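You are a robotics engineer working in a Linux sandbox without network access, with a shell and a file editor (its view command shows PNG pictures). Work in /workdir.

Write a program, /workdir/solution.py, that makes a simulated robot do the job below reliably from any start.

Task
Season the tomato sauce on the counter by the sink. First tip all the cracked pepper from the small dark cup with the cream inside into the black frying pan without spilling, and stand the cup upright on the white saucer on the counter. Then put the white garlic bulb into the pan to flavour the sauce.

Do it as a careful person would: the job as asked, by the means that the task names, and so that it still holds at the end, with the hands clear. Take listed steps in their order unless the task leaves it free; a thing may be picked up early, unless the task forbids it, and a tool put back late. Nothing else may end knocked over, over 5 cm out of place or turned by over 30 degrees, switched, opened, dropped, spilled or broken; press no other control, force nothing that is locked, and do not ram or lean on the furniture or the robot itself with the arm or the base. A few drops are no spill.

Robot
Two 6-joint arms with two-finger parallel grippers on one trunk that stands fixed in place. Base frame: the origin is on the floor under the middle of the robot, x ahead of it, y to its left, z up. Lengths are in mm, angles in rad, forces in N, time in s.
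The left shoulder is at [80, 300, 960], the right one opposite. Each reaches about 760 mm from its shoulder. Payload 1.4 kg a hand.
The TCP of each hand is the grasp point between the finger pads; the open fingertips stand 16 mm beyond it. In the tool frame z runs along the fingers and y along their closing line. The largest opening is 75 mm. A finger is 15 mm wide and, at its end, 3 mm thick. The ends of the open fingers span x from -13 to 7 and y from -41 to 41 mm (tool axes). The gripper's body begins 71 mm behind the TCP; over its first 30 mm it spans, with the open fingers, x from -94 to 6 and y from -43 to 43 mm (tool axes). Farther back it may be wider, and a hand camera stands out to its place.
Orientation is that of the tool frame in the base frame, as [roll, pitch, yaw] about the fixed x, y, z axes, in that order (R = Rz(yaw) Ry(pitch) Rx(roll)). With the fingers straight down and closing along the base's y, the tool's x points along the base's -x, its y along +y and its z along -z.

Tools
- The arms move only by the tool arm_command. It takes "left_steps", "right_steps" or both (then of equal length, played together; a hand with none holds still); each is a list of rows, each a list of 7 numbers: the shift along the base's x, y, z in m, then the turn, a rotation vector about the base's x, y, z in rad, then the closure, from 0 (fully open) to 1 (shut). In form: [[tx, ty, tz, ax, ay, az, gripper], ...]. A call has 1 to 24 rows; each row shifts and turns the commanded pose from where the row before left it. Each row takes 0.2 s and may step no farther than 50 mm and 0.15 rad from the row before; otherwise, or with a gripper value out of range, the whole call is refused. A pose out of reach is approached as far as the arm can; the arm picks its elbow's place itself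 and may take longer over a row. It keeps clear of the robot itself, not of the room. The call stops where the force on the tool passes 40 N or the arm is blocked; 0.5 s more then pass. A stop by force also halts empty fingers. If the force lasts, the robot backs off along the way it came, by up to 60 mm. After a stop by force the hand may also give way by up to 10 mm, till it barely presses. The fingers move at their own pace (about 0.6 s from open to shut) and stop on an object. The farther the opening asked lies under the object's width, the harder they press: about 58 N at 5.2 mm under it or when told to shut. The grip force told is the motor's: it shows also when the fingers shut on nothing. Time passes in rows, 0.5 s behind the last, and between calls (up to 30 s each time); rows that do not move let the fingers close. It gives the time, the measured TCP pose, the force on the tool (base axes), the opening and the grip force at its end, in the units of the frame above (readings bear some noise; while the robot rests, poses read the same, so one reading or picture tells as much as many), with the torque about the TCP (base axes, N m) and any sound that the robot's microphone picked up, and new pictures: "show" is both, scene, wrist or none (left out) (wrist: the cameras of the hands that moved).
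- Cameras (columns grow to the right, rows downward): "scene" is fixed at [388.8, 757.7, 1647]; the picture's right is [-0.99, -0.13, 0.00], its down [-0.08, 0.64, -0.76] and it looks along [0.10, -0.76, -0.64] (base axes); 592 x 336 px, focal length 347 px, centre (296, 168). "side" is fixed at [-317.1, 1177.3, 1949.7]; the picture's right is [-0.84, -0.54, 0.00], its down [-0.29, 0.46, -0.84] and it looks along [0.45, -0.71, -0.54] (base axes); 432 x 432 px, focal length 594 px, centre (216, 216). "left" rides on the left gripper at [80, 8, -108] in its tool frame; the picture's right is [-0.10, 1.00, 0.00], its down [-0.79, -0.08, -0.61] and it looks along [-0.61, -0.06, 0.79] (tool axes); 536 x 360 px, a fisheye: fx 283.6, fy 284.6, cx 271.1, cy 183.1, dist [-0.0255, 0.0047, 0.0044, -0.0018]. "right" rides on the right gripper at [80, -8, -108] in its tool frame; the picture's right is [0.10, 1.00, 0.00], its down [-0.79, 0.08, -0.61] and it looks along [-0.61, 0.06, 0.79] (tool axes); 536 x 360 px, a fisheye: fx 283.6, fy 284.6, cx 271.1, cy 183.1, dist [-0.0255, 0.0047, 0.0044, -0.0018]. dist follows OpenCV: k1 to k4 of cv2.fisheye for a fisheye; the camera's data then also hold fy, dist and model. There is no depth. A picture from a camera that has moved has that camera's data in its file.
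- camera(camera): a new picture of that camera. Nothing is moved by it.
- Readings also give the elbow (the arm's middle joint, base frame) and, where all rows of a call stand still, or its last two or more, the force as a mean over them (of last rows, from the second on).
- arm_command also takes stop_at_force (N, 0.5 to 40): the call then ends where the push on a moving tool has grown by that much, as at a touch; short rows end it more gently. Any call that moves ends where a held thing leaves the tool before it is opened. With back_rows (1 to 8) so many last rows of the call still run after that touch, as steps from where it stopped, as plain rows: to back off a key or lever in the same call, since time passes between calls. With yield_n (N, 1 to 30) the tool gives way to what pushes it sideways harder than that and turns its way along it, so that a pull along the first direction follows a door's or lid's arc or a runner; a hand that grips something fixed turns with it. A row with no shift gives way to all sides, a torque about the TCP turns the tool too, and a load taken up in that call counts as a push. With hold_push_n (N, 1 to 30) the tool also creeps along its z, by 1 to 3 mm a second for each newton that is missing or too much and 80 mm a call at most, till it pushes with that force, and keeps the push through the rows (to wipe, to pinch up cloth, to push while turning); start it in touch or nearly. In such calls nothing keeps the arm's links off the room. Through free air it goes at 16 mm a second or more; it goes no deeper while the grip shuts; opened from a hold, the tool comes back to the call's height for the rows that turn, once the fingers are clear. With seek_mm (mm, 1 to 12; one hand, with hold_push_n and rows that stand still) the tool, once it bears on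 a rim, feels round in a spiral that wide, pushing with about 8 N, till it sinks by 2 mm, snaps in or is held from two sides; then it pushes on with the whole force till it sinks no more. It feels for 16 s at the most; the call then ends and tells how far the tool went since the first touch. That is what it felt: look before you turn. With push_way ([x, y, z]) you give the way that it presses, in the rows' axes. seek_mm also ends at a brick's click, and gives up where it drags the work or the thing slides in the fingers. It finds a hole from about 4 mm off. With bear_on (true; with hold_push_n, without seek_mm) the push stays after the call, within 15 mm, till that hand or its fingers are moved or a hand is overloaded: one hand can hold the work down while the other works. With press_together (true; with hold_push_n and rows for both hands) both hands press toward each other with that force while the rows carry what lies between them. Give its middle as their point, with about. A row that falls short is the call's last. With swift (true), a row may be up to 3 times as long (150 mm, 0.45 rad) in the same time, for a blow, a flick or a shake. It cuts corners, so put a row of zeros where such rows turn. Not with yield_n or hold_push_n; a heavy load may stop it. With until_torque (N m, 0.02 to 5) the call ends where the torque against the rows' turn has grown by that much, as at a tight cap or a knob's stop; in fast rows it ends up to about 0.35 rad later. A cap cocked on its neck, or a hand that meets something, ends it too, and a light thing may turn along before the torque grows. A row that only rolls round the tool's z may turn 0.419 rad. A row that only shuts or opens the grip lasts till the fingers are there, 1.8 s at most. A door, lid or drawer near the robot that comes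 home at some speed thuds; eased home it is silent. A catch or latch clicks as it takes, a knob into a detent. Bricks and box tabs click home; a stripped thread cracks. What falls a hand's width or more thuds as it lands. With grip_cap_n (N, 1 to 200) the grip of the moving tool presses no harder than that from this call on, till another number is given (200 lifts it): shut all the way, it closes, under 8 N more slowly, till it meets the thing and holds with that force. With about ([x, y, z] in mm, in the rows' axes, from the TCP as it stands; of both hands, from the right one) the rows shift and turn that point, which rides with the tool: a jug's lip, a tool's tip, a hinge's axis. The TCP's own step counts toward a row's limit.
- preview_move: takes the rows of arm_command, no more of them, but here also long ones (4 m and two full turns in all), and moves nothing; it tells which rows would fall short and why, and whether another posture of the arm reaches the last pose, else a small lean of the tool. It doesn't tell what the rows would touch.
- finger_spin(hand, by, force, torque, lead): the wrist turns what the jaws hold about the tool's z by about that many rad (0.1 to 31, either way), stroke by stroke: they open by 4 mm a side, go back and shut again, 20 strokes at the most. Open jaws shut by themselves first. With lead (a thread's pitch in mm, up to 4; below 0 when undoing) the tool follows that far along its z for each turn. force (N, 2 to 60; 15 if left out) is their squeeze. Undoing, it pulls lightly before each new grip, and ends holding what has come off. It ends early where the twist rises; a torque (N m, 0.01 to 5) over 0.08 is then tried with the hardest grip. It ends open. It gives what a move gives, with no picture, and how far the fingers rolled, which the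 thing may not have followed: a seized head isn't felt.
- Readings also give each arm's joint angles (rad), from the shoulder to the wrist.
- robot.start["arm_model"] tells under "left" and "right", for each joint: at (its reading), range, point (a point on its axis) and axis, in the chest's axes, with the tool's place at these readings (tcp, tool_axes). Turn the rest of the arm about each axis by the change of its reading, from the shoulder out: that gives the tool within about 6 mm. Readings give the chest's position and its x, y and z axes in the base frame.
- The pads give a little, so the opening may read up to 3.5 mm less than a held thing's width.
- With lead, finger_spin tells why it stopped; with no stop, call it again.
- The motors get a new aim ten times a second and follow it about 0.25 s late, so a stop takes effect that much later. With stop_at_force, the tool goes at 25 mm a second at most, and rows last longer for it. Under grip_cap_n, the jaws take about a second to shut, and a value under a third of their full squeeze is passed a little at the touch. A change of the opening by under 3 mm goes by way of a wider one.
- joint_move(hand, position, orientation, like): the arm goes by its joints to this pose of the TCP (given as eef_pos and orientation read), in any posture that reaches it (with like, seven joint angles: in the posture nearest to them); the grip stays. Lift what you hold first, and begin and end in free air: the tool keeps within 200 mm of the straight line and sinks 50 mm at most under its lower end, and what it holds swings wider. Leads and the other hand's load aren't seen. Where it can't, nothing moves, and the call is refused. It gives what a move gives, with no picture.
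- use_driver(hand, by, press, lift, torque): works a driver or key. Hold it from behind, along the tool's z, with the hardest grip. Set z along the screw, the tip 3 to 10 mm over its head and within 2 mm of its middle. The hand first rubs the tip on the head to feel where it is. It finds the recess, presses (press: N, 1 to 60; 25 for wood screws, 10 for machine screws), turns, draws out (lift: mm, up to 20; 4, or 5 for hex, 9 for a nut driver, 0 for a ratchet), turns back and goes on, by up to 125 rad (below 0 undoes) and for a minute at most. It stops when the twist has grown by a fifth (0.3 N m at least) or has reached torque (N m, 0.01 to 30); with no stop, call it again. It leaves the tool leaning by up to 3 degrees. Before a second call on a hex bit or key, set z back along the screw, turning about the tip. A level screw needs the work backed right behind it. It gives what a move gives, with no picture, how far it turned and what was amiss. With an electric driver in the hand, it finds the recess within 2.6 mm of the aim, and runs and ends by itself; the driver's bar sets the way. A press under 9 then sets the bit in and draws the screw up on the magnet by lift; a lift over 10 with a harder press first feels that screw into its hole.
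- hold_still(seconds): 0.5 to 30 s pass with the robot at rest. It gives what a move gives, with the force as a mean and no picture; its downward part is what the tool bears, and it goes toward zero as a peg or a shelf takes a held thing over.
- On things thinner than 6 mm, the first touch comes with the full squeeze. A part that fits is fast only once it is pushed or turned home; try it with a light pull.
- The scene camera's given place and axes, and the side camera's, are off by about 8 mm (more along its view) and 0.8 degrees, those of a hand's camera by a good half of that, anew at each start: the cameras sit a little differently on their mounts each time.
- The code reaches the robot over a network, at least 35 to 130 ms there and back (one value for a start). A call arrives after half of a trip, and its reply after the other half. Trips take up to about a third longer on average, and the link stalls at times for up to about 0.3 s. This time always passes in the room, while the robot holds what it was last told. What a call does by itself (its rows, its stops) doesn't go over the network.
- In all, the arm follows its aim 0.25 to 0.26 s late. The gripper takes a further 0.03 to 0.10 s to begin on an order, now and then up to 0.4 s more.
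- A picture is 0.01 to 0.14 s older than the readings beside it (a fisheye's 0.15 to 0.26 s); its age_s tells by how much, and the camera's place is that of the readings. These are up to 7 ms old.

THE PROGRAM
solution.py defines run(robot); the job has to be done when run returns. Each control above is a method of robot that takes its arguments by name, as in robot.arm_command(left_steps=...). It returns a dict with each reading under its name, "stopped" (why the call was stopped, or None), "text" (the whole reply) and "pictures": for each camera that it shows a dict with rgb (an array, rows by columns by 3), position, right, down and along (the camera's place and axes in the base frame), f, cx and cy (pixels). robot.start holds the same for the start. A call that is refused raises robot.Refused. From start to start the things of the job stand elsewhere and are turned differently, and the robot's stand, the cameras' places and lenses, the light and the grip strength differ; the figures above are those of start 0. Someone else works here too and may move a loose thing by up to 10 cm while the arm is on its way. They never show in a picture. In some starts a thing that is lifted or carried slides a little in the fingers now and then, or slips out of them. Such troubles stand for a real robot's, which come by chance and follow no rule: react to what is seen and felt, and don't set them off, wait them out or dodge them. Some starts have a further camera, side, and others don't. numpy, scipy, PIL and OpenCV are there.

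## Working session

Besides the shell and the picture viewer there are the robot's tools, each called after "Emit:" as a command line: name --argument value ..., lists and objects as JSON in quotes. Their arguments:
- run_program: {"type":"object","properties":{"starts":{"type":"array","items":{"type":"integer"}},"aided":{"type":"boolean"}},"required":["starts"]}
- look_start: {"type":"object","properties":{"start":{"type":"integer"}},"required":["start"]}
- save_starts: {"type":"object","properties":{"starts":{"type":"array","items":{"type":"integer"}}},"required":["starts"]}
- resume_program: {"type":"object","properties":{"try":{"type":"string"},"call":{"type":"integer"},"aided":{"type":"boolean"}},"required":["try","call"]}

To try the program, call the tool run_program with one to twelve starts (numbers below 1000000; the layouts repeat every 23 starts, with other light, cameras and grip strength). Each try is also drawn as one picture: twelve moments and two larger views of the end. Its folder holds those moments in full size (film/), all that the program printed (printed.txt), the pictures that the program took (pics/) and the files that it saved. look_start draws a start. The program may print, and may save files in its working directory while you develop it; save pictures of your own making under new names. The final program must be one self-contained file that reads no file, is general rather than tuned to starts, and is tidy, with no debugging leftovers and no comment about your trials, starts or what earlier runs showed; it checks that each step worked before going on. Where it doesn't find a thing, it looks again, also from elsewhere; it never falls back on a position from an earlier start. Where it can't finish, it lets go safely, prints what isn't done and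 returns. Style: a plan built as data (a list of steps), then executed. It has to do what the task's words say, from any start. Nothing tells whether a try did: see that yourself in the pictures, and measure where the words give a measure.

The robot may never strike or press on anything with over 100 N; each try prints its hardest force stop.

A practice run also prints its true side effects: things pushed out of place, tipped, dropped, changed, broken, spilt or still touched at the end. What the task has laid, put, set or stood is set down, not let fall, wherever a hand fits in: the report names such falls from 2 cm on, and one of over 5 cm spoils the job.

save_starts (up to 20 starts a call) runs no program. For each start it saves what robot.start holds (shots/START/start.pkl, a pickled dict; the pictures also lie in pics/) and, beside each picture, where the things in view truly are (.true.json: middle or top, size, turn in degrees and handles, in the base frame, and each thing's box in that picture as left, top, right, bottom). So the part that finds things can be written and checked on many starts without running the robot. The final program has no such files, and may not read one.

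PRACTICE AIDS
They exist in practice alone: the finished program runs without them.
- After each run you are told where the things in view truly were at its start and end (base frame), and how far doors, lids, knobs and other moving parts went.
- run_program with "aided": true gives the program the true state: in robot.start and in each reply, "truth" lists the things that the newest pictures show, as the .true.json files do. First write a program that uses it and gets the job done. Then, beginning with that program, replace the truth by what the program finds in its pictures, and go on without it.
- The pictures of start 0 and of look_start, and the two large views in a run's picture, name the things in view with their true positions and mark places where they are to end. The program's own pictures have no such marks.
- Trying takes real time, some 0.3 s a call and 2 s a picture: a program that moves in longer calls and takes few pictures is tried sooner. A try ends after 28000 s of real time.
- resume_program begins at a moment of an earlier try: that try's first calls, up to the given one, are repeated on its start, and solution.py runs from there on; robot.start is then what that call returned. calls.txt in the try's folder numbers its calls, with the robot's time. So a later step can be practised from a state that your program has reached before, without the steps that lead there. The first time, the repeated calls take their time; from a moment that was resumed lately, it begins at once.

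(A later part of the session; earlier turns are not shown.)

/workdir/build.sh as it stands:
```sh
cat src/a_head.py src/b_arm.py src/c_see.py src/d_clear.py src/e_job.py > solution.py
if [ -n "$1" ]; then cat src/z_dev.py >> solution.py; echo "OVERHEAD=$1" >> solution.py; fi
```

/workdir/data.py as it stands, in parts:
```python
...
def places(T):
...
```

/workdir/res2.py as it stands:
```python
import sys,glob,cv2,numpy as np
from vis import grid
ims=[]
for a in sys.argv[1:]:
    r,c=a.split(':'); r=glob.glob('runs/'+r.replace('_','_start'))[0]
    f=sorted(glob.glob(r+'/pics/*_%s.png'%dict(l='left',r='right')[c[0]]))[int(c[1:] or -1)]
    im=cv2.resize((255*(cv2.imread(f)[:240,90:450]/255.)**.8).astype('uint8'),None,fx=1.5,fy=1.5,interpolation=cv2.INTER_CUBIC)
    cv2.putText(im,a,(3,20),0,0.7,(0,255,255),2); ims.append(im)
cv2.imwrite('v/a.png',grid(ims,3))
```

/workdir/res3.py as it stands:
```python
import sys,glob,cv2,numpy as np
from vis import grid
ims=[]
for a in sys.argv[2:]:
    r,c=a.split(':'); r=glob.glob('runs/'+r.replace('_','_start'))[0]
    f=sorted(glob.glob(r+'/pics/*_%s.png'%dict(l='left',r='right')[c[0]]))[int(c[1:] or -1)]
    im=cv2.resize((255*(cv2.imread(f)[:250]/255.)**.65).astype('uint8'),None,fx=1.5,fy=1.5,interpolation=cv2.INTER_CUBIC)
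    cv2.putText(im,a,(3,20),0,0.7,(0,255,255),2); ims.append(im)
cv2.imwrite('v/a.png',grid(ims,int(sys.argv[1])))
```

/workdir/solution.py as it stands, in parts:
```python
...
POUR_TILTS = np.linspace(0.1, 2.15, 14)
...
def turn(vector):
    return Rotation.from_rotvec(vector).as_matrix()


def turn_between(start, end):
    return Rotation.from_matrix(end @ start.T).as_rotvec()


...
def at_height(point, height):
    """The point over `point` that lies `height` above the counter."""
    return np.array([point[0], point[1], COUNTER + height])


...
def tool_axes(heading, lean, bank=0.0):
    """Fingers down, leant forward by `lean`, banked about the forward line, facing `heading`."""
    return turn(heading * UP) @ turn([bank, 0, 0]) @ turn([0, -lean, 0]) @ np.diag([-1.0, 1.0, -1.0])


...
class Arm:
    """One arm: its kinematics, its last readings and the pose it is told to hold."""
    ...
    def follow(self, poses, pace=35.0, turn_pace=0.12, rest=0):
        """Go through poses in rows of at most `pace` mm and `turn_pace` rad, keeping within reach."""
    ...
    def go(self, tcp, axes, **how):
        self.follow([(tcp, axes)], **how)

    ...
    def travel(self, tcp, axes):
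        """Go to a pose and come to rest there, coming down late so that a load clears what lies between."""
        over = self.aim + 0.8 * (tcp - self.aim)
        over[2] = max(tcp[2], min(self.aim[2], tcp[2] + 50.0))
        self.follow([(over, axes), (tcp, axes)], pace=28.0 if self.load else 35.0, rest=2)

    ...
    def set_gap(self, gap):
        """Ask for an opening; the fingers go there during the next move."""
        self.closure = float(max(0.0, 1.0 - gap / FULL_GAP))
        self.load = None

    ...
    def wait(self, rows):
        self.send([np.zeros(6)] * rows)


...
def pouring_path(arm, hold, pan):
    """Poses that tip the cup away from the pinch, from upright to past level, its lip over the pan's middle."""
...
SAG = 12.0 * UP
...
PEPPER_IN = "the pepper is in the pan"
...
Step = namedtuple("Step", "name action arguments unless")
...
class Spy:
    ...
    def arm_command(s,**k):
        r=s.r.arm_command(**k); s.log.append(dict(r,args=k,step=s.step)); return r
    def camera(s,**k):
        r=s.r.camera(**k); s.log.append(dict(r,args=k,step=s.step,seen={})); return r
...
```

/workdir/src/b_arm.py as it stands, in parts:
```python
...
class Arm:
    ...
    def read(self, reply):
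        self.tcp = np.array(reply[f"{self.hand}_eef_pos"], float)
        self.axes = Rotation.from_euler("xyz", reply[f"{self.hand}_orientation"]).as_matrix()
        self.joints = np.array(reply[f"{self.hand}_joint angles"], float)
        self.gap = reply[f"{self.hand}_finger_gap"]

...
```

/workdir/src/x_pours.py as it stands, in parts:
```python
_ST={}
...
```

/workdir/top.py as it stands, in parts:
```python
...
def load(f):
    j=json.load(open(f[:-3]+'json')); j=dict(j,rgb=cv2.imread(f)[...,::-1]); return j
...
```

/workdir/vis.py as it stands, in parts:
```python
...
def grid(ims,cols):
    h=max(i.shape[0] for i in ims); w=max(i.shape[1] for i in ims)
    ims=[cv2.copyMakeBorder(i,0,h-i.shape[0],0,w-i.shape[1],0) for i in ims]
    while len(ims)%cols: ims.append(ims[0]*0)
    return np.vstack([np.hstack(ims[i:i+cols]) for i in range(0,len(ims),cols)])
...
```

Emit:
run_program --starts '[146,125,140,141]' --aided true

```text
start 146: the program ran to its end; ended at 69 s after 43 calls; force stops 0; side effects: pepper cup is still touched; picture: runs/033_start146/film.png
truly, at the start (base frame, mm): pepper cup middle [594.0, 190.0, 895.0], turned 127.0 degrees; frying pan middle [590.0, -162.0, 928.0], turned -35.0 degrees; saucer middle [410.0, 178.0, 882.0], turned -90.0 degrees; garlic bulb middle [470.0, -302.0, 896.0], turned -90.0 degrees; dishwasher start button middle [312.0, -280.0, 751.0], slid to -0.0 (shut 0.0, open 2.0)
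truly, at the end (base frame, mm): pepper cup middle [400.0, 141.0, 1013.0], turned 129.0 degrees; frying pan middle [590.0, -162.0, 928.0], turned -35.0 degrees; saucer middle [410.0, 178.0, 882.0], turned -90.0 degrees; garlic bulb middle [470.0, -302.0, 896.0], turned -90.0 degrees; sponge middle [650.0, 330.0, 886.0]; dish soap pump middle [840.0, 138.0, 1045.0], slid to -0.0 (shut 0.0, open 13.0)
truly, parts that move: dishwasher start button slides from 0 (shut) to 2 (open) mm: -0 at the start, -0 to -0 on the way, -0 at the end; dishwasher power button slides from 0 (shut) to 2 (open) mm: -0 at the start, -0 to -0 on the way, -0 at the end; dishwasher program dial turns from 0 (shut) to 240 (open) degrees: 0 at the start, 0 to 0 on the way, 0 at the end; dish soap pump slides from 0 (shut) to 13 (open) mm: -0 at the start, -0 to -0 on the way, -0 at the end
{'off': (25, -35, 0), 'dip': 1}

start 125: the program ran to its end; ended at 71 s after 43 calls; force stops 0; side effects: pepper cup is still touched; picture: runs/033_start125/film.png
truly, at the start (base frame, mm): pepper cup middle [538.0, 214.0, 895.0], turned -87.0 degrees; frying pan middle [554.0, -170.0, 928.0], turned -35.0 degrees; saucer middle [374.0, 170.0, 882.0], turned -90.0 degrees; garlic bulb middle [434.0, -310.0, 896.0], turned -90.0 degrees; sponge middle [650.0, 280.0, 886.0]; dishwasher program dial middle [303.0, -50.0, 757.0], turned to 0.0 degrees (shut 0.0, open 240.0)
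truly, at the end (base frame, mm): pepper cup middle [365.0, 138.0, 1015.0], turned -103.0 degrees; frying pan middle [554.0, -170.0, 928.0], turned -35.0 degrees; saucer middle [374.0, 170.0, 882.0], turned -90.0 degrees; garlic bulb middle [434.0, -310.0, 896.0], turned -90.0 degrees; sponge middle [650.0, 280.0, 886.0]; dish soap pump middle [804.0, 130.0, 1045.0], slid to -0.0 (shut 0.0, open 13.0); dish soap bottle middle [814.0, 130.0, 941.0], turned -90.0 degrees
truly, parts that move: dishwasher program dial turns from 0 (shut) to 240 (open) degrees: 0 at the start, 0 to 0 on the way, 0 at the end; dish soap pump slides from 0 (shut) to 13 (open) mm: -0 at the start, -0 to -0 on the way, -0 at the end; dishwasher start button slides from 0 (shut) to 2 (open) mm: -0 at the start, -0 to -0 on the way, -0 at the end; dishwasher power button slides from 0 (shut) to 2 (open) mm: -0 at the start, -0 to -0 on the way, -0 at the end
{'off': (25, -35, 0), 'dip': 1}

start 140: the program ran to its end; ended at 72 s after 45 calls; force stops 0; side effects: pepper cup is still touched; picture: runs/033_start140/film.png
truly, at the start (base frame, mm): pepper cup middle [597.0, 177.0, 895.0], turned 101.0 degrees; frying pan middle [627.0, -170.0, 928.0], turned -35.0 degrees; saucer middle [447.0, 170.0, 882.0], turned -90.0 degrees; garlic bulb middle [507.0, -310.0, 896.0], turned -90.0 degrees; dishwasher start button middle [412.0, -330.0, 751.0], slid to -0.0 (shut 0.0, open 2.0); dishwasher program dial middle [403.0, -50.0, 757.0], turned to 0.0 degrees (shut 0.0, open 240.0); dishwasher power button middle [412.0, 10.0, 751.0], slid to -0.0 (shut 0.0, open 2.0); lower oven mode dial middle [384.0, -629.0, 989.0], turned to 0.0 degrees (shut 0.0, open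 270.0); sponge middle [750.0, 280.0, 886.0]
truly, at the end (base frame, mm): pepper cup middle [430.0, 135.0, 1013.0], turned 103.0 degrees; frying pan middle [627.0, -170.0, 928.0], turned -35.0 degrees; saucer middle [447.0, 170.0, 882.0], turned -90.0 degrees; garlic bulb middle [507.0, -310.0, 896.0], turned -90.0 degrees; dishwasher program dial middle [403.0, -50.0, 757.0], turned to 0.0 degrees (shut 0.0, open 240.0); sponge middle [750.0, 280.0, 886.0]; dish soap pump middle [877.0, 130.0, 1045.0], slid to -0.0 (shut 0.0, open 13.0)
truly, parts that move: dishwasher start button slides from 0 (shut) to 2 (open) mm: -0 at the start, -0 to -0 on the way, -0 at the end; dishwasher program dial turns from 0 (shut) to 240 (open) degrees: 0 at the start, 0 to 0 on the way, 0 at the end; dishwasher power button slides from 0 (shut) to 2 (open) mm: -0 at the start, -0 to -0 on the way, -0 at the end; lower oven mode dial turns from 0 (shut) to 270 (open) degrees: 0 at the start, 0 to 0 on the way, 0 at the end; dishwasher door turns from 0 (shut) to 88 (open) degrees: -0 at the start, -0 to -0 on the way, -0 at the end; dish soap pump slides from 0 (shut) to 13 (open) mm: -0 at the start, -0 to -0 on the way, -0 at the end
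{'off': (25, -35, 0), 'dip': 1}

start 141: the program ran to its end; ended at 73 s after 45 calls; force stops 0; side effects: pepper cup is still touched; picture: runs/033_start141/film.png
truly, at the start (base frame, mm): pepper cup middle [610.0, 175.0, 895.0], turned -90.0 degrees; frying pan middle [640.0, -115.0, 928.0], turned -35.0 degrees; saucer middle [460.0, 225.0, 882.0], turned -90.0 degrees; garlic bulb middle [525.0, -264.0, 896.0], turned -90.0 degrees; dishwasher start button middle [362.0, -330.0, 751.0], slid to -0.0 (shut 0.0, open 2.0); dishwasher program dial middle [353.0, -50.0, 757.0], turned to 0.0 degrees (shut 0.0, open 240.0); dishwasher power button middle [362.0, 10.0, 751.0], slid to -0.0 (shut 0.0, open 2.0); sponge middle [700.0, 280.0, 886.0]
truly, at the end (base frame, mm): pepper cup middle [447.0, 188.0, 1008.0], turned -94.0 degrees; frying pan middle [640.0, -115.0, 928.0], turned -35.0 degrees; saucer middle [460.0, 225.0, 882.0], turned -90.0 degrees; garlic bulb middle [525.0, -264.0, 896.0], turned -90.0 degrees; dishwasher program dial middle [353.0, -50.0, 757.0], turned to 0.0 degrees (shut 0.0, open 240.0); sponge middle [700.0, 280.0, 886.0]; dish soap pump middle [890.0, 185.0, 1045.0], slid to -0.0 (shut 0.0, open 13.0)
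truly, parts that move: dishwasher start button slides from 0 (shut) to 2 (open) mm: -0 at the start, -0 to -0 on the way, -0 at the end; dishwasher program dial turns from 0 (shut) to 240 (open) degrees: 0 at the start, 0 to 0 on the way, 0 at the end; dishwasher power button slides from 0 (shut) to 2 (open) mm: -0 at the start, -0 to -0 on the way, -0 at the end; dish soap pump slides from 0 (shut) to 13 (open) mm: -0 at the start, -0 to -0 on the way, -0 at the end
{'off': (25, -35, 0), 'dip': 1}
```

```bash
cd /workdir; cat > churn.py <<'EOF'
import glob,sys,cv2,numpy as np
for r in sorted(glob.glob('runs/'+sys.argv[1]+'_*')):
    F=sorted(glob.glob(r+'/pics/*_right.png'))[1:]
    I=[cv2.GaussianBlur(cv2.imread(f,0).astype(np.float32),(0,0),1) for f in F]
    print(r[5:],*['%.3f'%np.abs(a/a.mean()-b/b.mean())[40:140,180:360].mean() for a,b in zip(I,I[1:])],open(r+'/printed.txt').read().split('\n')[0][-100:])
EOF
python churn.py 033; python res2.py 033_146:r3 033_146:r7 033_146:r 033_141:r3 033_141:r7 033_141:r
```

```text
033_start125 0.605 0.349 0.037 0.039 0.041 0.047 0.632 0.610 0.098 {'off': (25, -35, 0), 'dip': 1}
033_start140 0.767 0.345 0.044 0.034 0.032 0.029 0.730 0.738 0.120 {'off': (25, -35, 0), 'dip': 1}
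033_start141 0.890 0.411 0.037 0.031 0.054 0.032 0.777 0.822 0.033 {'off': (25, -35, 0), 'dip': 1}
033_start146 0.638 0.320 0.035 0.037 0.038 0.032 0.690 0.669 0.115 {'off': (25, -35, 0), 'dip': 1}
```

View /workdir/v/a.png

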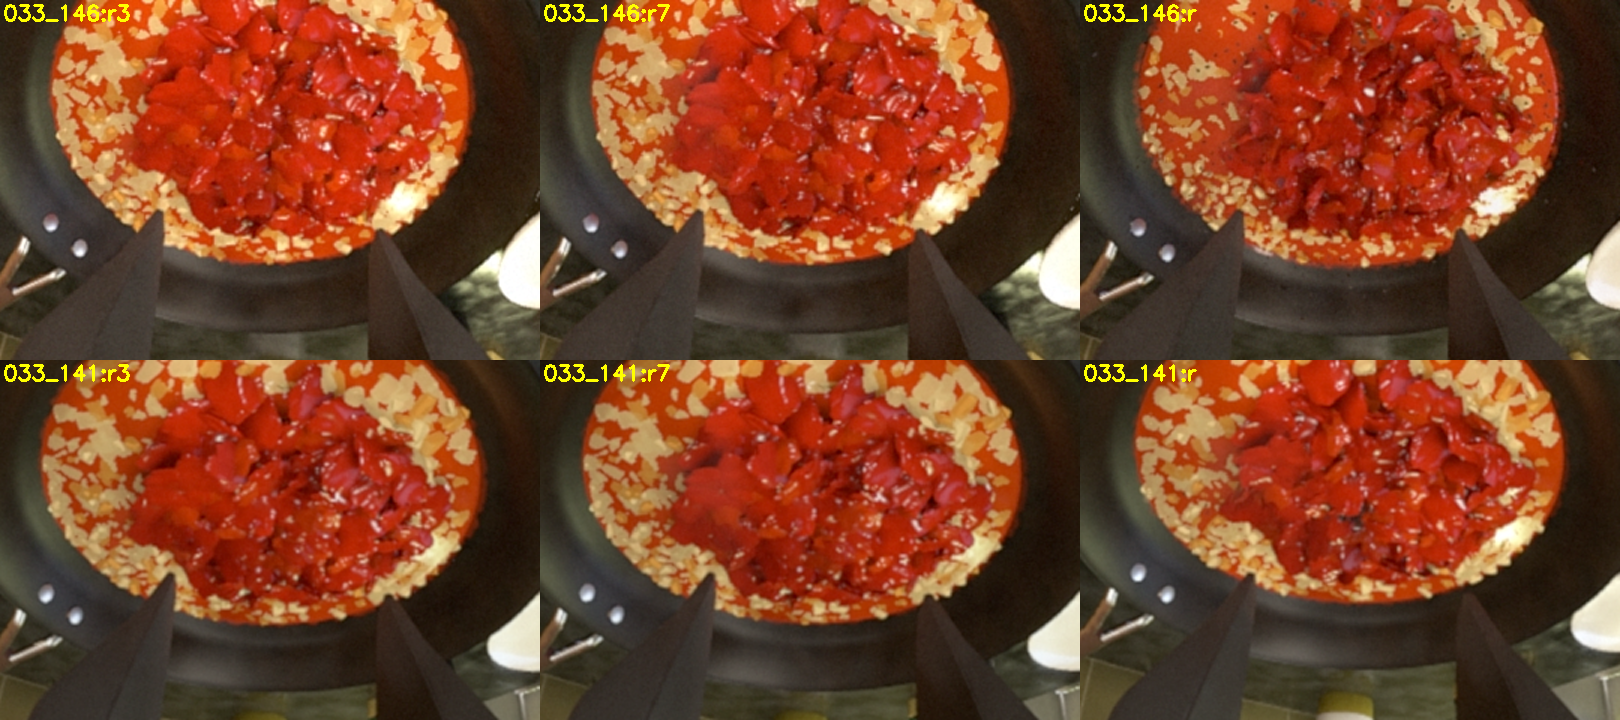

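```bash
cd /workdir && cat > src/x_close.py <<'EOF'

def _pour(self):
    arm, pan = self.left, self.places["pan"]; V=_ST['v']; print(V)
    self.right.go(at_height(pan+[-95,-150,0],125),tool_axes(0.85,0.72),rest=0)
    path = [(tcp + SAG, axes) for tcp, axes in pouring_path(arm, self.hold, pan+V['off'])]
    brink = int(np.searchsorted(POUR_TILTS, 1.6))
    arm.travel(*path[0])
    arm.follow(path[1:brink], pace=25.0, rest=1); self.robot.camera(camera='right')
    for a,b in zip(path[brink-1:],path[brink:]):
        for s in (.5,1):
            arm.go(a[0]+s*(b[0]-a[0]),turn(s*turn_between(a[1],b[1]))@a[1]); self.robot.camera(camera='right')
    for k in range(7):
        arm.wait(1+k); self.robot.camera(camera='right')
    self.robot.camera(camera='left')
    self.done.add(PEPPER_IN)
PLAN=PLAN[:3]+[Step('tip',_pour,(),set())]
ATTEMPTS=2
EOF
sh build.sh 0; cat src/x_pours.py src/x_close.py >> solution.py; echo '_VAR={k:dict(off=(10,-85,0)) for k in range(23)}' >> solution.py
```

```text
(no output)
```

Emit:
run_program --starts '[146,148]' --aided true

```text
start 146: the program ran to its end; ended at 47 s after 48 calls; force stops 0; side effects: pepper cup tipped; pepper cup is still touched; picture: runs/034_start146/film.png
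truly, at the start (base frame, mm): pepper cup middle [594.0, 190.0, 895.0], turned 127.0 degrees; frying pan middle [590.0, -162.0, 928.0], turned -35.0 degrees; saucer middle [410.0, 178.0, 882.0], turned -90.0 degrees; garlic bulb middle [470.0, -302.0, 896.0], turned -90.0 degrees; dishwasher start button middle [312.0, -280.0, 751.0], slid to -0.0 (shut 0.0, open 2.0)
truly, at the end (base frame, mm): pepper cup middle [486.0, -157.0, 1047.0], turned 62.0 degrees; frying pan middle [590.0, -162.0, 928.0], turned -35.0 degrees; saucer middle [410.0, 178.0, 882.0], turned -90.0 degrees; garlic bulb middle [470.0, -302.0, 896.0], turned -90.0 degrees
truly, parts that move: dishwasher start button slides from 0 (shut) to 2 (open) mm: -0 at the start, -0 to -0 on the way, -0 at the end; dishwasher power button slides from 0 (shut) to 2 (open) mm: -0 at the start, -0 to -0 on the way, -0 at the end; dishwasher program dial turns from 0 (shut) to 240 (open) degrees: 0 at the start, 0 to 0 on the way, 0 at the end; dish soap pump slides from 0 (shut) to 13 (open) mm: -0 at the start, -0 to -0 on the way, -0 at the end
{'off': (10, -85, 0)}

start 148: the program ran to its end; ended at 50 s after 47 calls; force stops 0; side effects: pepper cup tipped; pepper cup is still touched; picture: runs/034_start148/film.png
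truly, at the start (base frame, mm): pepper cup middle [538.0, 214.0, 895.0], turned -87.0 degrees; frying pan middle [554.0, -170.0, 928.0], turned -35.0 degrees; saucer middle [374.0, 170.0, 882.0], turned -90.0 degrees; garlic bulb middle [434.0, -310.0, 896.0], turned -90.0 degrees; sponge middle [650.0, 280.0, 886.0]; dishwasher program dial middle [303.0, -50.0, 757.0], turned to 0.0 degrees (shut 0.0, open 240.0)
truly, at the end (base frame, mm): pepper cup middle [437.0, -165.0, 1067.0], turned -51.0 degrees; frying pan middle [554.0, -170.0, 928.0], turned -35.0 degrees; saucer middle [374.0, 170.0, 882.0], turned -90.0 degrees; garlic bulb middle [434.0, -310.0, 896.0], turned -90.0 degrees; dishwasher program dial middle [303.0, -50.0, 757.0], turned to 0.0 degrees (shut 0.0, open 240.0)
truly, parts that move: dishwasher program dial turns from 0 (shut) to 240 (open) degrees: 0 at the start, 0 to 0 on the way, 0 at the end; dish soap pump slides from 0 (shut) to 13 (open) mm: -0 at the start, -0 to -0 on the way, -0 at the end
{'off': (10, -85, 0)}
```

```bash
cd /workdir; python churn.py 034; python res3.py 2 034_146:r8 034_148:r8
```

```text
034_start146 0.806 0.038 0.034 0.130 0.075 0.078 0.072 0.075 0.075 0.070 0.071 0.078 0.085 0.084 0.091 0.087 {'off': (10, -85, 0)}
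034_start148 0.871 0.054 0.045 0.065 0.062 0.095 0.029 0.028 0.025 0.025 0.022 0.024 0.025 0.027 0.028 0.029 {'off': (10, -85, 0)}
```

View /workdir/v/a.png

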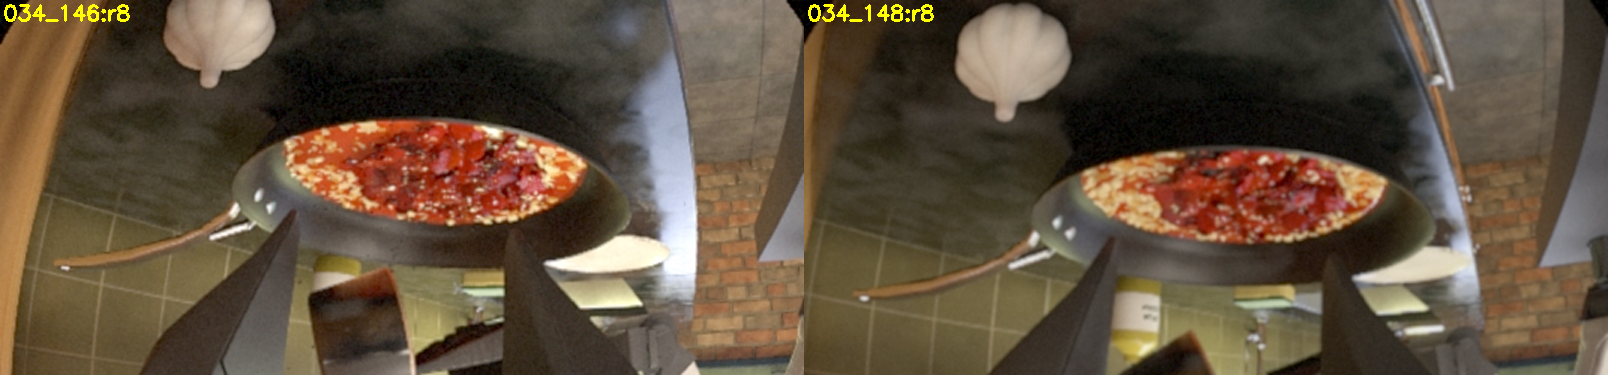

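```bash
cd /workdir && python - <<'EOF'
import cv2,glob,numpy as np
from vis import grid
ims=[]
for k in (3,4,5,6,7,9):
  for r,y in (('146',70),('148',85)):
    F=sorted(glob.glob(f'runs/034_start{r}/pics/*_right.png'))
    im=cv2.imread(F[k+(r=='146')]).astype(np.float32); ref=cv2.imread(F[2]).astype(np.float32)
    d=cv2.GaussianBlur(np.log(im.mean(2)+25)-np.log(ref.mean(2)+25),(0,0),.8); d-=cv2.GaussianBlur(d,(0,0),4)
    a=(255*(im/255.)**.7).astype('uint8')[y:y+130,150:430]; b=np.dstack([np.clip(128+900*d,0,255).astype('uint8')]*3)[y:y+130,150:430]
    ims.append(cv2.resize(np.hstack([a,b]),None,fx=1.45,fy=1.45,interpolation=cv2.INTER_CUBIC))
cv2.imwrite('v/a.png',grid(ims,2))
import pickle
for r in('146','148'):
    L=pickle.load(open(f'runs/034_start{r}/log.pkl','rb'))
    print([[t['tilt'] for t in l['truth'] if 'cup' in t['name']] for l in L[1:] if l['args'].get('camera')=='right'])
EOF
```

```text
[[0], [80], [85], [89], [94], [98], [103], [107], [111], [115], [115], [115], [115], [115], [115], [115], [115]]
[[0], [89], [94], [98], [103], [108], [113], [117], [121], [125], [125], [125], [125], [125], [125], [125], [125]]
```

View /workdir/v/a.png

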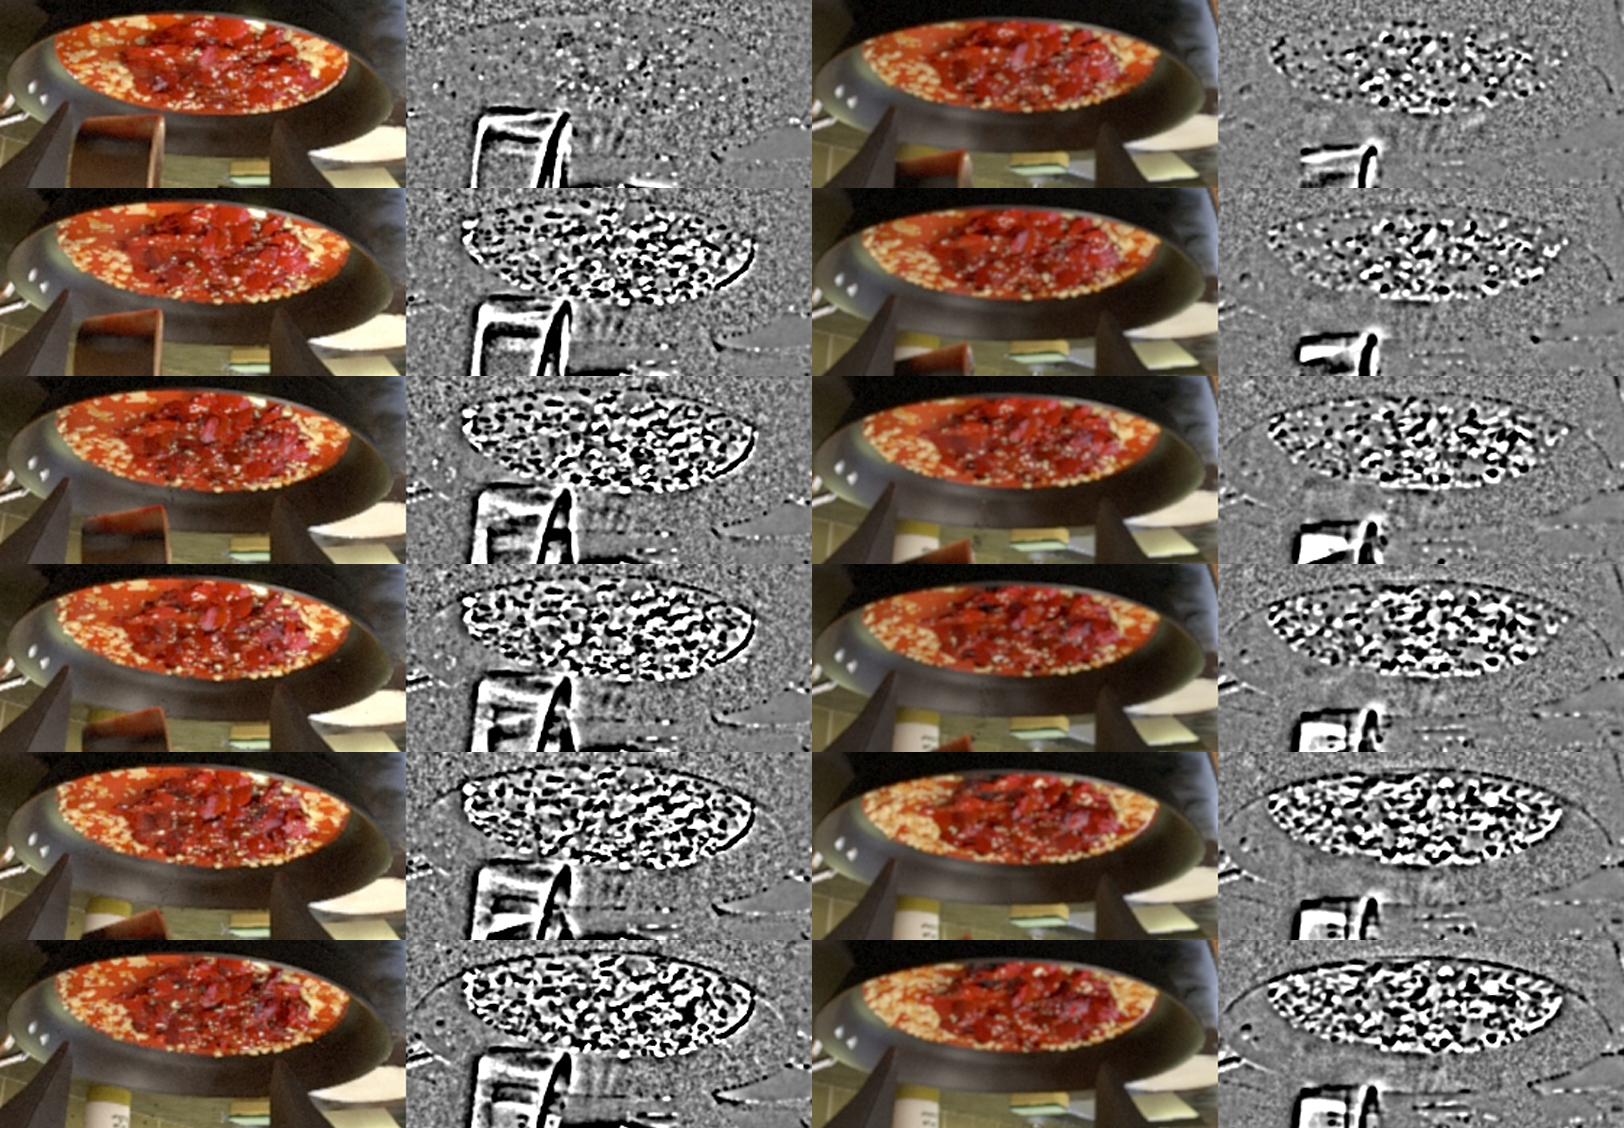

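```bash
cd /workdir && cat > src/x_var.py <<'EOF'

import time
_ac=Spy.arm_command
def _timed(s,**k):
    t=time.perf_counter(); r=_ac(s,**k); s.log[-1]['wall']=time.perf_counter()-t; return r
Spy.arm_command=_timed
_grip=Arm.grip
def _gentle(self,gap):
    v=_ST['v']
    if gap>0 or 'close' not in v: return _grip(self,gap)
    self.set_gap(0.0)
    for k in range(3):
        self.read(self.robot.arm_command(left_steps=[[0,0,0,0,0,0,1.0]]*6,grip_cap_n=v['close']))
        if self.gap<12: break
    for c in v.get('then',()):
        self.read(self.robot.arm_command(left_steps=[[0,0,0,0,0,0,1.0]]*2,grip_cap_n=c))
Arm.grip=_gentle
_follow=Arm.follow
def _slow(self,poses,pace=35.,turn_pace=.12,rest=0):
    if self.load and _ST['v'].get('slow') and not _ST.get('poured'): pace=min(pace,7.); turn_pace=min(turn_pace,.04)
    if rest==4: _ST['poured']=1
    _follow(self,poses,pace,turn_pace,rest)
Arm.follow=_slow
ATTEMPTS=2
EOF
sh build.sh 0; cat src/x_pours.py src/x_var.py >> solution.py; echo '_VAR={k:dict(off=(25,-35,0),**v) for k,v in {8:dict(close=3,then=(8,)),10:dict(close=3,then=(10,25),slow=1),19:dict(close=3,then=(10,25,200),slow=1),2:dict(to="saucer"),14:dict(to="saucer"),3:dict(to="saucer"),6:dict(to="saucer")}.items()}' >> solution.py
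```

```text
(no output)
```

Emit:
run_program --starts '[146,125,134,140,129,141,144]' --aided true

```text
start 146: the program ran to its end; ended at 54 s after 28 calls; force stops 0; side effects: pepper cup is still touched; picture: runs/035_start146/film.png
truly, at the start (base frame, mm): pepper cup middle [594.0, 190.0, 895.0], turned 127.0 degrees; frying pan middle [590.0, -162.0, 928.0], turned -35.0 degrees; saucer middle [410.0, 178.0, 882.0], turned -90.0 degrees; garlic bulb middle [470.0, -302.0, 896.0], turned -90.0 degrees; dishwasher start button middle [312.0, -280.0, 751.0], slid to -0.0 (shut 0.0, open 2.0)
truly, at the end (base frame, mm): pepper cup middle [401.0, 141.0, 1013.0], turned 129.0 degrees; frying pan middle [590.0, -162.0, 928.0], turned -35.0 degrees; saucer middle [410.0, 178.0, 882.0], turned -90.0 degrees; garlic bulb middle [470.0, -302.0, 896.0], turned -90.0 degrees; sponge middle [650.0, 330.0, 886.0]; dish soap pump middle [840.0, 138.0, 1045.0], slid to -0.0 (shut 0.0, open 13.0)
truly, parts that move: dishwasher start button slides from 0 (shut) to 2 (open) mm: -0 at the start, -0 to -0 on the way, -0 at the end; dishwasher power button slides from 0 (shut) to 2 (open) mm: -0 at the start, -0 to -0 on the way, -0 at the end; dishwasher program dial turns from 0 (shut) to 240 (open) degrees: 0 at the start, 0 to 0 on the way, 0 at the end; dish soap pump slides from 0 (shut) to 13 (open) mm: -0 at the start, -0 to -0 on the way, -0 at the end
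{'off': (25, -35, 0), 'close': 3, 'then': (8,)}

start 125: the program ran to its end; ended at 71 s after 31 calls; force stops 0; side effects: pepper cup is still touched; picture: runs/035_start125/film.png
truly, at the start (base frame, mm): pepper cup middle [538.0, 214.0, 895.0], turned -87.0 degrees; frying pan middle [554.0, -170.0, 928.0], turned -35.0 degrees; saucer middle [374.0, 170.0, 882.0], turned -90.0 degrees; garlic bulb middle [434.0, -310.0, 896.0], turned -90.0 degrees; sponge middle [650.0, 280.0, 886.0]; dishwasher program dial middle [303.0, -50.0, 757.0], turned to 0.0 degrees (shut 0.0, open 240.0)
truly, at the end (base frame, mm): pepper cup middle [367.0, 137.0, 1015.0], turned -103.0 degrees; frying pan middle [554.0, -170.0, 928.0], turned -35.0 degrees; saucer middle [374.0, 170.0, 882.0], turned -90.0 degrees; garlic bulb middle [434.0, -310.0, 896.0], turned -90.0 degrees; sponge middle [650.0, 280.0, 886.0]; dish soap pump middle [804.0, 130.0, 1045.0], slid to -0.0 (shut 0.0, open 13.0); dish soap bottle middle [814.0, 130.0, 941.0], turned -90.0 degrees
truly, parts that move: dishwasher program dial turns from 0 (shut) to 240 (open) degrees: 0 at the start, 0 to 0 on the way, 0 at the end; dish soap pump slides from 0 (shut) to 13 (open) mm: -0 at the start, -0 to -0 on the way, -0 at the end; dishwasher start button slides from 0 (shut) to 2 (open) mm: -0 at the start, -0 to -0 on the way, -0 at the end; dishwasher power button slides from 0 (shut) to 2 (open) mm: -0 at the start, -0 to -0 on the way, -0 at the end
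{'off': (25, -35, 0), 'close': 3, 'then': (10, 25), 'slow': 1}

start 134: the program ran to its end; ended at 74 s after 34 calls; force stops 0; side effects: pepper cup is still touched; picture: runs/035_start134/film.png
truly, at the start (base frame, mm): pepper cup middle [634.0, 178.0, 895.0], turned 165.0 degrees; frying pan middle [630.0, -170.0, 928.0], turned -35.0 degrees; saucer middle [450.0, 170.0, 882.0], turned -90.0 degrees; garlic bulb middle [510.0, -310.0, 896.0], turned -90.0 degrees; dishwasher start button middle [412.0, -330.0, 751.0], slid to -0.0 (shut 0.0, open 2.0); dishwasher program dial middle [403.0, -50.0, 757.0], turned to 0.0 degrees (shut 0.0, open 240.0); dishwasher power button middle [412.0, 10.0, 751.0], slid to -0.0 (shut 0.0, open 2.0); sponge middle [750.0, 280.0, 886.0]
truly, at the end (base frame, mm): pepper cup middle [436.0, 153.0, 1007.0], turned 164.0 degrees; frying pan middle [630.0, -170.0, 928.0], turned -35.0 degrees; saucer middle [450.0, 170.0, 882.0], turned -90.0 degrees; garlic bulb middle [510.0, -310.0, 896.0], turned -90.0 degrees; dishwasher program dial middle [403.0, -50.0, 757.0], turned to 0.0 degrees (shut 0.0, open 240.0); sponge middle [750.0, 280.0, 886.0]; dish soap pump middle [880.0, 130.0, 1045.0], slid to -0.0 (shut 0.0, open 13.0)
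truly, parts that move: dishwasher start button slides from 0 (shut) to 2 (open) mm: -0 at the start, -0 to -0 on the way, -0 at the end; dishwasher program dial turns from 0 (shut) to 240 (open) degrees: 0 at the start, 0 to 0 on the way, 0 at the end; dishwasher power button slides from 0 (shut) to 2 (open) mm: -0 at the start, -0 to -0 on the way, -0 at the end; dish soap pump slides from 0 (shut) to 13 (open) mm: -0 at the start, -0 to -0 on the way, -0 at the end
{'off': (25, -35, 0), 'close': 3, 'then': (10, 25, 200), 'slow': 1}

start 140: the program ran to its end; ended at 53 s after 29 calls; force stops 0; side effects: pepper cup is still touched; picture: runs/035_start140/film.png
truly, at the start (base frame, mm): pepper cup middle [597.0, 177.0, 895.0], turned 101.0 degrees; frying pan middle [627.0, -170.0, 928.0], turned -35.0 degrees; saucer middle [447.0, 170.0, 882.0], turned -90.0 degrees; garlic bulb middle [507.0, -310.0, 896.0], turned -90.0 degrees; dishwasher start button middle [412.0, -330.0, 751.0], slid to -0.0 (shut 0.0, open 2.0); dishwasher program dial middle [403.0, -50.0, 757.0], turned to 0.0 degrees (shut 0.0, open 240.0); dishwasher power button middle [412.0, 10.0, 751.0], slid to -0.0 (shut 0.0, open 2.0); lower oven mode dial middle [384.0, -629.0, 989.0], turned to 0.0 degrees (shut 0.0, open 270.0); sponge middle [750.0, 280.0, 886.0]
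truly, at the end (base frame, mm): pepper cup middle [440.0, 105.0, 1020.0], turned 102.0 degrees; frying pan middle [627.0, -170.0, 928.0], turned -35.0 degrees; saucer middle [447.0, 170.0, 882.0], turned -90.0 degrees; garlic bulb middle [507.0, -310.0, 896.0], turned -90.0 degrees; dishwasher program dial middle [403.0, -50.0, 757.0], turned to 0.0 degrees (shut 0.0, open 240.0); sponge middle [750.0, 280.0, 886.0]; dish soap pump middle [877.0, 130.0, 1045.0], slid to -0.0 (shut 0.0, open 13.0); dish soap bottle middle [887.0, 130.0, 941.0], turned -90.0 degrees
truly, parts that move: dishwasher start button slides from 0 (shut) to 2 (open) mm: -0 at the start, -0 to -0 on the way, -0 at the end; dishwasher program dial turns from 0 (shut) to 240 (open) degrees: 0 at the start, 0 to 0 on the way, 0 at the end; dishwasher power button slides from 0 (shut) to 2 (open) mm: -0 at the start, -0 to -0 on the way, -0 at the end; lower oven mode dial turns from 0 (shut) to 270 (open) degrees: 0 at the start, 0 to 0 on the way, 0 at the end; dish soap pump slides from 0 (shut) to 13 (open) mm: -0 at the start, -0 to -0 on the way, -0 at the end
{'off': (25, -35, 0), 'to': 'saucer'}

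start 129: the program ran to its end; ended at 53 s after 29 calls; force stops 0; side effects: pepper cup is still touched; picture: runs/035_start129/film.png
truly, at the start (base frame, mm): pepper cup middle [592.0, 295.0, 895.0], turned 6.0 degrees; frying pan middle [596.0, -70.0, 928.0], turned -35.0 degrees; saucer middle [416.0, 270.0, 882.0], turned -90.0 degrees; garlic bulb middle [476.0, -210.0, 896.0], turned -90.0 degrees; dishwasher start button middle [362.0, -230.0, 751.0], slid to -0.0 (shut 0.0, open 2.0); dishwasher power button middle [362.0, 110.0, 751.0], slid to -0.0 (shut 0.0, open 2.0); dishwasher program dial middle [353.0, 50.0, 757.0], turned to 0.0 degrees (shut 0.0, open 240.0); lower oven mode dial middle [334.0, -529.0, 989.0], turned to 0.0 degrees (shut 0.0, open 270.0); sponge middle [700.0, 380.0, 886.0]
truly, at the end (base frame, mm): pepper cup middle [426.0, 210.0, 1008.0], turned 7.0 degrees; frying pan middle [596.0, -70.0, 928.0], turned -35.0 degrees; saucer middle [416.0, 270.0, 882.0], turned -90.0 degrees; garlic bulb middle [476.0, -210.0, 896.0], turned -90.0 degrees; dishwasher program dial middle [353.0, 50.0, 757.0], turned to 0.0 degrees (shut 0.0, open 240.0); sponge middle [700.0, 380.0, 886.0]; dish soap pump middle [846.0, 230.0, 1045.0], slid to -0.0 (shut 0.0, open 13.0); dish soap bottle middle [856.0, 230.0, 941.0], turned -90.0 degrees
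truly, parts that move: dishwasher start button slides from 0 (shut) to 2 (open) mm: -0 at the start, -0 to -0 on the way, -0 at the end; dishwasher power button slides from 0 (shut) to 2 (open) mm: -0 at the start, -0 to -0 on the way, -0 at the end; dishwasher program dial turns from 0 (shut) to 240 (open) degrees: 0 at the start, 0 to 0 on the way, 0 at the end; lower oven mode dial turns from 0 (shut) to 270 (open) degrees: 0 at the start, 0 to 0 on the way, 0 at the end; dish soap pump slides from 0 (shut) to 13 (open) mm: -0 at the start, -0 to -0 on the way, -0 at the end
{'off': (25, -35, 0), 'to': 'saucer'}

start 141: the program ran to its end; ended at 53 s after 29 calls; force stops 0; side effects: pepper cup is still touched; picture: runs/035_start141/film.png
truly, at the start (base frame, mm): pepper cup middle [610.0, 175.0, 895.0], turned -90.0 degrees; frying pan middle [640.0, -115.0, 928.0], turned -35.0 degrees; saucer middle [460.0, 225.0, 882.0], turned -90.0 degrees; garlic bulb middle [525.0, -264.0, 896.0], turned -90.0 degrees; dishwasher start button middle [362.0, -330.0, 751.0], slid to -0.0 (shut 0.0, open 2.0); dishwasher program dial middle [353.0, -50.0, 757.0], turned to 0.0 degrees (shut 0.0, open 240.0); dishwasher power button middle [362.0, 10.0, 751.0], slid to -0.0 (shut 0.0, open 2.0); sponge middle [700.0, 280.0, 886.0]
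truly, at the end (base frame, mm): pepper cup middle [463.0, 160.0, 1019.0], turned -91.0 degrees; frying pan middle [640.0, -115.0, 928.0], turned -35.0 degrees; saucer middle [460.0, 225.0, 882.0], turned -90.0 degrees; garlic bulb middle [525.0, -264.0, 896.0], turned -90.0 degrees; dishwasher program dial middle [353.0, -50.0, 757.0], turned to 0.0 degrees (shut 0.0, open 240.0); sponge middle [700.0, 280.0, 886.0]; dish soap pump middle [890.0, 185.0, 1045.0], slid to -0.0 (shut 0.0, open 13.0); dish soap bottle middle [900.0, 185.0, 941.0], turned -90.0 degrees
truly, parts that move: dishwasher start button slides from 0 (shut) to 2 (open) mm: -0 at the start, -0 to -0 on the way, -0 at the end; dishwasher program dial turns from 0 (shut) to 240 (open) degrees: 0 at the start, 0 to 0 on the way, 0 at the end; dishwasher power button slides from 0 (shut) to 2 (open) mm: -0 at the start, -0 to -0 on the way, -0 at the end; dish soap pump slides from 0 (shut) to 13 (open) mm: -0 at the start, -0 to -0 on the way, -0 at the end
{'off': (25, -35, 0), 'to': 'saucer'}

start 144: the program ran to its end; ended at 56 s after 29 calls; force stops 0; side effects: pepper cup is still touched; picture: runs/035_start144/film.png
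truly, at the start (base frame, mm): pepper cup middle [648.0, 233.0, 895.0], turned -87.0 degrees; frying pan middle [679.0, -120.0, 928.0], turned -35.0 degrees; saucer middle [456.0, 344.0, 882.0], turned 172.0 degrees; garlic bulb middle [559.0, -260.0, 896.0], turned -90.0 degrees; dishwasher start button middle [362.0, -280.0, 751.0], slid to -0.0 (shut 0.0, open 2.0); dishwasher power button middle [362.0, 60.0, 751.0], slid to -0.0 (shut 0.0, open 2.0); dishwasher program dial middle [353.0, 0.0, 757.0], turned to 0.0 degrees (shut 0.0, open 240.0); sponge middle [700.0, 330.0, 886.0]
truly, at the end (base frame, mm): pepper cup middle [465.0, 280.0, 1019.0], turned -120.0 degrees; frying pan middle [679.0, -120.0, 928.0], turned -35.0 degrees; saucer middle [456.0, 344.0, 882.0], turned 172.0 degrees; garlic bulb middle [559.0, -260.0, 896.0], turned -90.0 degrees; sponge middle [700.0, 330.0, 886.0]
truly, parts that move: dishwasher start button slides from 0 (shut) to 2 (open) mm: -0 at the start, -0 to -0 on the way, -0 at the end; dishwasher power button slides from 0 (shut) to 2 (open) mm: -0 at the start, -0 to -0 on the way, -0 at the end; dishwasher program dial turns from 0 (shut) to 240 (open) degrees: 0 at the start, 0 to 0 on the way, 0 at the end; dish soap pump slides from 0 (shut) to 13 (open) mm: -0 at the start, -0 to -0 on the way, -0 at the end
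{'off': (25, -35, 0), 'to': 'saucer'}
```

```bash
cd /workdir; python churn.py 035; cat > wall.py <<'EOF'
import pickle,glob,sys
for r in sorted(glob.glob('runs/'+sys.argv[1]+'_*')):
    L=pickle.load(open(f'{r}/log.pkl','rb')); t=0; out=[]
    for l in L[1:]:
        if 'wall' in l:
            if l['time_s']-t>1.5: out.append('%d%s:%.1f'%(l['time_s'],'*' if l['left_finger_gap']<20 else '',l['wall']/(l['time_s']-t)))
            t=l['time_s']
    print(r[5:],*out)
EOF
python wall.py 035
```

```text
035_start125 0.567 0.632 0.098 {'off': (25, -35, 0), 'close': 3, 'then': (10, 25), 'slow': 1}
035_start129 0.360 0.789 0.026 {'off': (25, -35, 0), 'to': 'saucer'}
035_start134 0.463 0.690 0.140 {'off': (25, -35, 0), 'close': 3, 'then': (10, 25, 200), 'slow': 1}
035_start140 0.406 0.811 0.028 {'off': (25, -35, 0), 'to': 'saucer'}
035_start141 0.295 0.834 0.027 {'off': (25, -35, 0), 'to': 'saucer'}
035_start144 0.295 0.834 0.045 {'off': (25, -35, 0), 'to': 'saucer'}
035_start146 0.579 0.634 0.115 {'off': (25, -35, 0), 'close': 3, 'then': (8,)}
035_start125 2:0.6 7:0.5 10:0.6 16:0.5 20*:1.2 28*:0.9 35*:1.0 40*:1.5 46*:3.1 49*:4.8 54*:12.7 58*:17.4 63*:16.4 66*:17.9 69*:14.2 71*:14.2
035_start129 3:0.7 7:0.6 9:1.3 12:0.6 17:0.6 19*:1.9 22*:1.0 26*:1.8 30*:2.8 35*:4.2 39*:4.3 45*:1.0 47*:1.2 50*:1.0 52*:0.9
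035_start134 3:0.7 7:0.6 9:1.5 13:0.6 17:0.6 22*:1.5 29*:1.0 37*:0.9 41*:1.3 47*:3.1 51*:4.2 56*:18.4 60*:20.7 66*:16.6 69*:18.3 72*:17.2 73*:15.9
035_start140 3:0.7 7:0.6 9:1.4 13:0.6 17:0.6 20*:1.9 23*:0.9 27*:1.2 31*:3.0 36*:4.4 40*:4.0 45*:1.1 51*:1.0 52*:1.2
035_start141 3:0.6 7:0.5 9:1.2 12:0.6 17:0.6 20*:1.9 22*:1.0 27*:1.5 31*:3.7 36*:4.5 40*:3.2 45*:1.2 48*:1.3 51*:1.1 53*:1.0
035_start144 3:0.6 7:0.5 9:1.2 13:0.6 19:0.7 21*:1.1 24*:0.9 29*:1.8 33*:4.0 38*:4.2 42*:3.6 48*:1.1 53*:1.0 55*:1.1
035_start146 2:0.7 7:0.6 10:0.6 15:0.6 20*:0.9 23*:0.9 29*:1.0 32*:3.3 38*:6.8 41*:20.1 47*:17.6 50*:16.3 52*:16.7 54*:16.0
```

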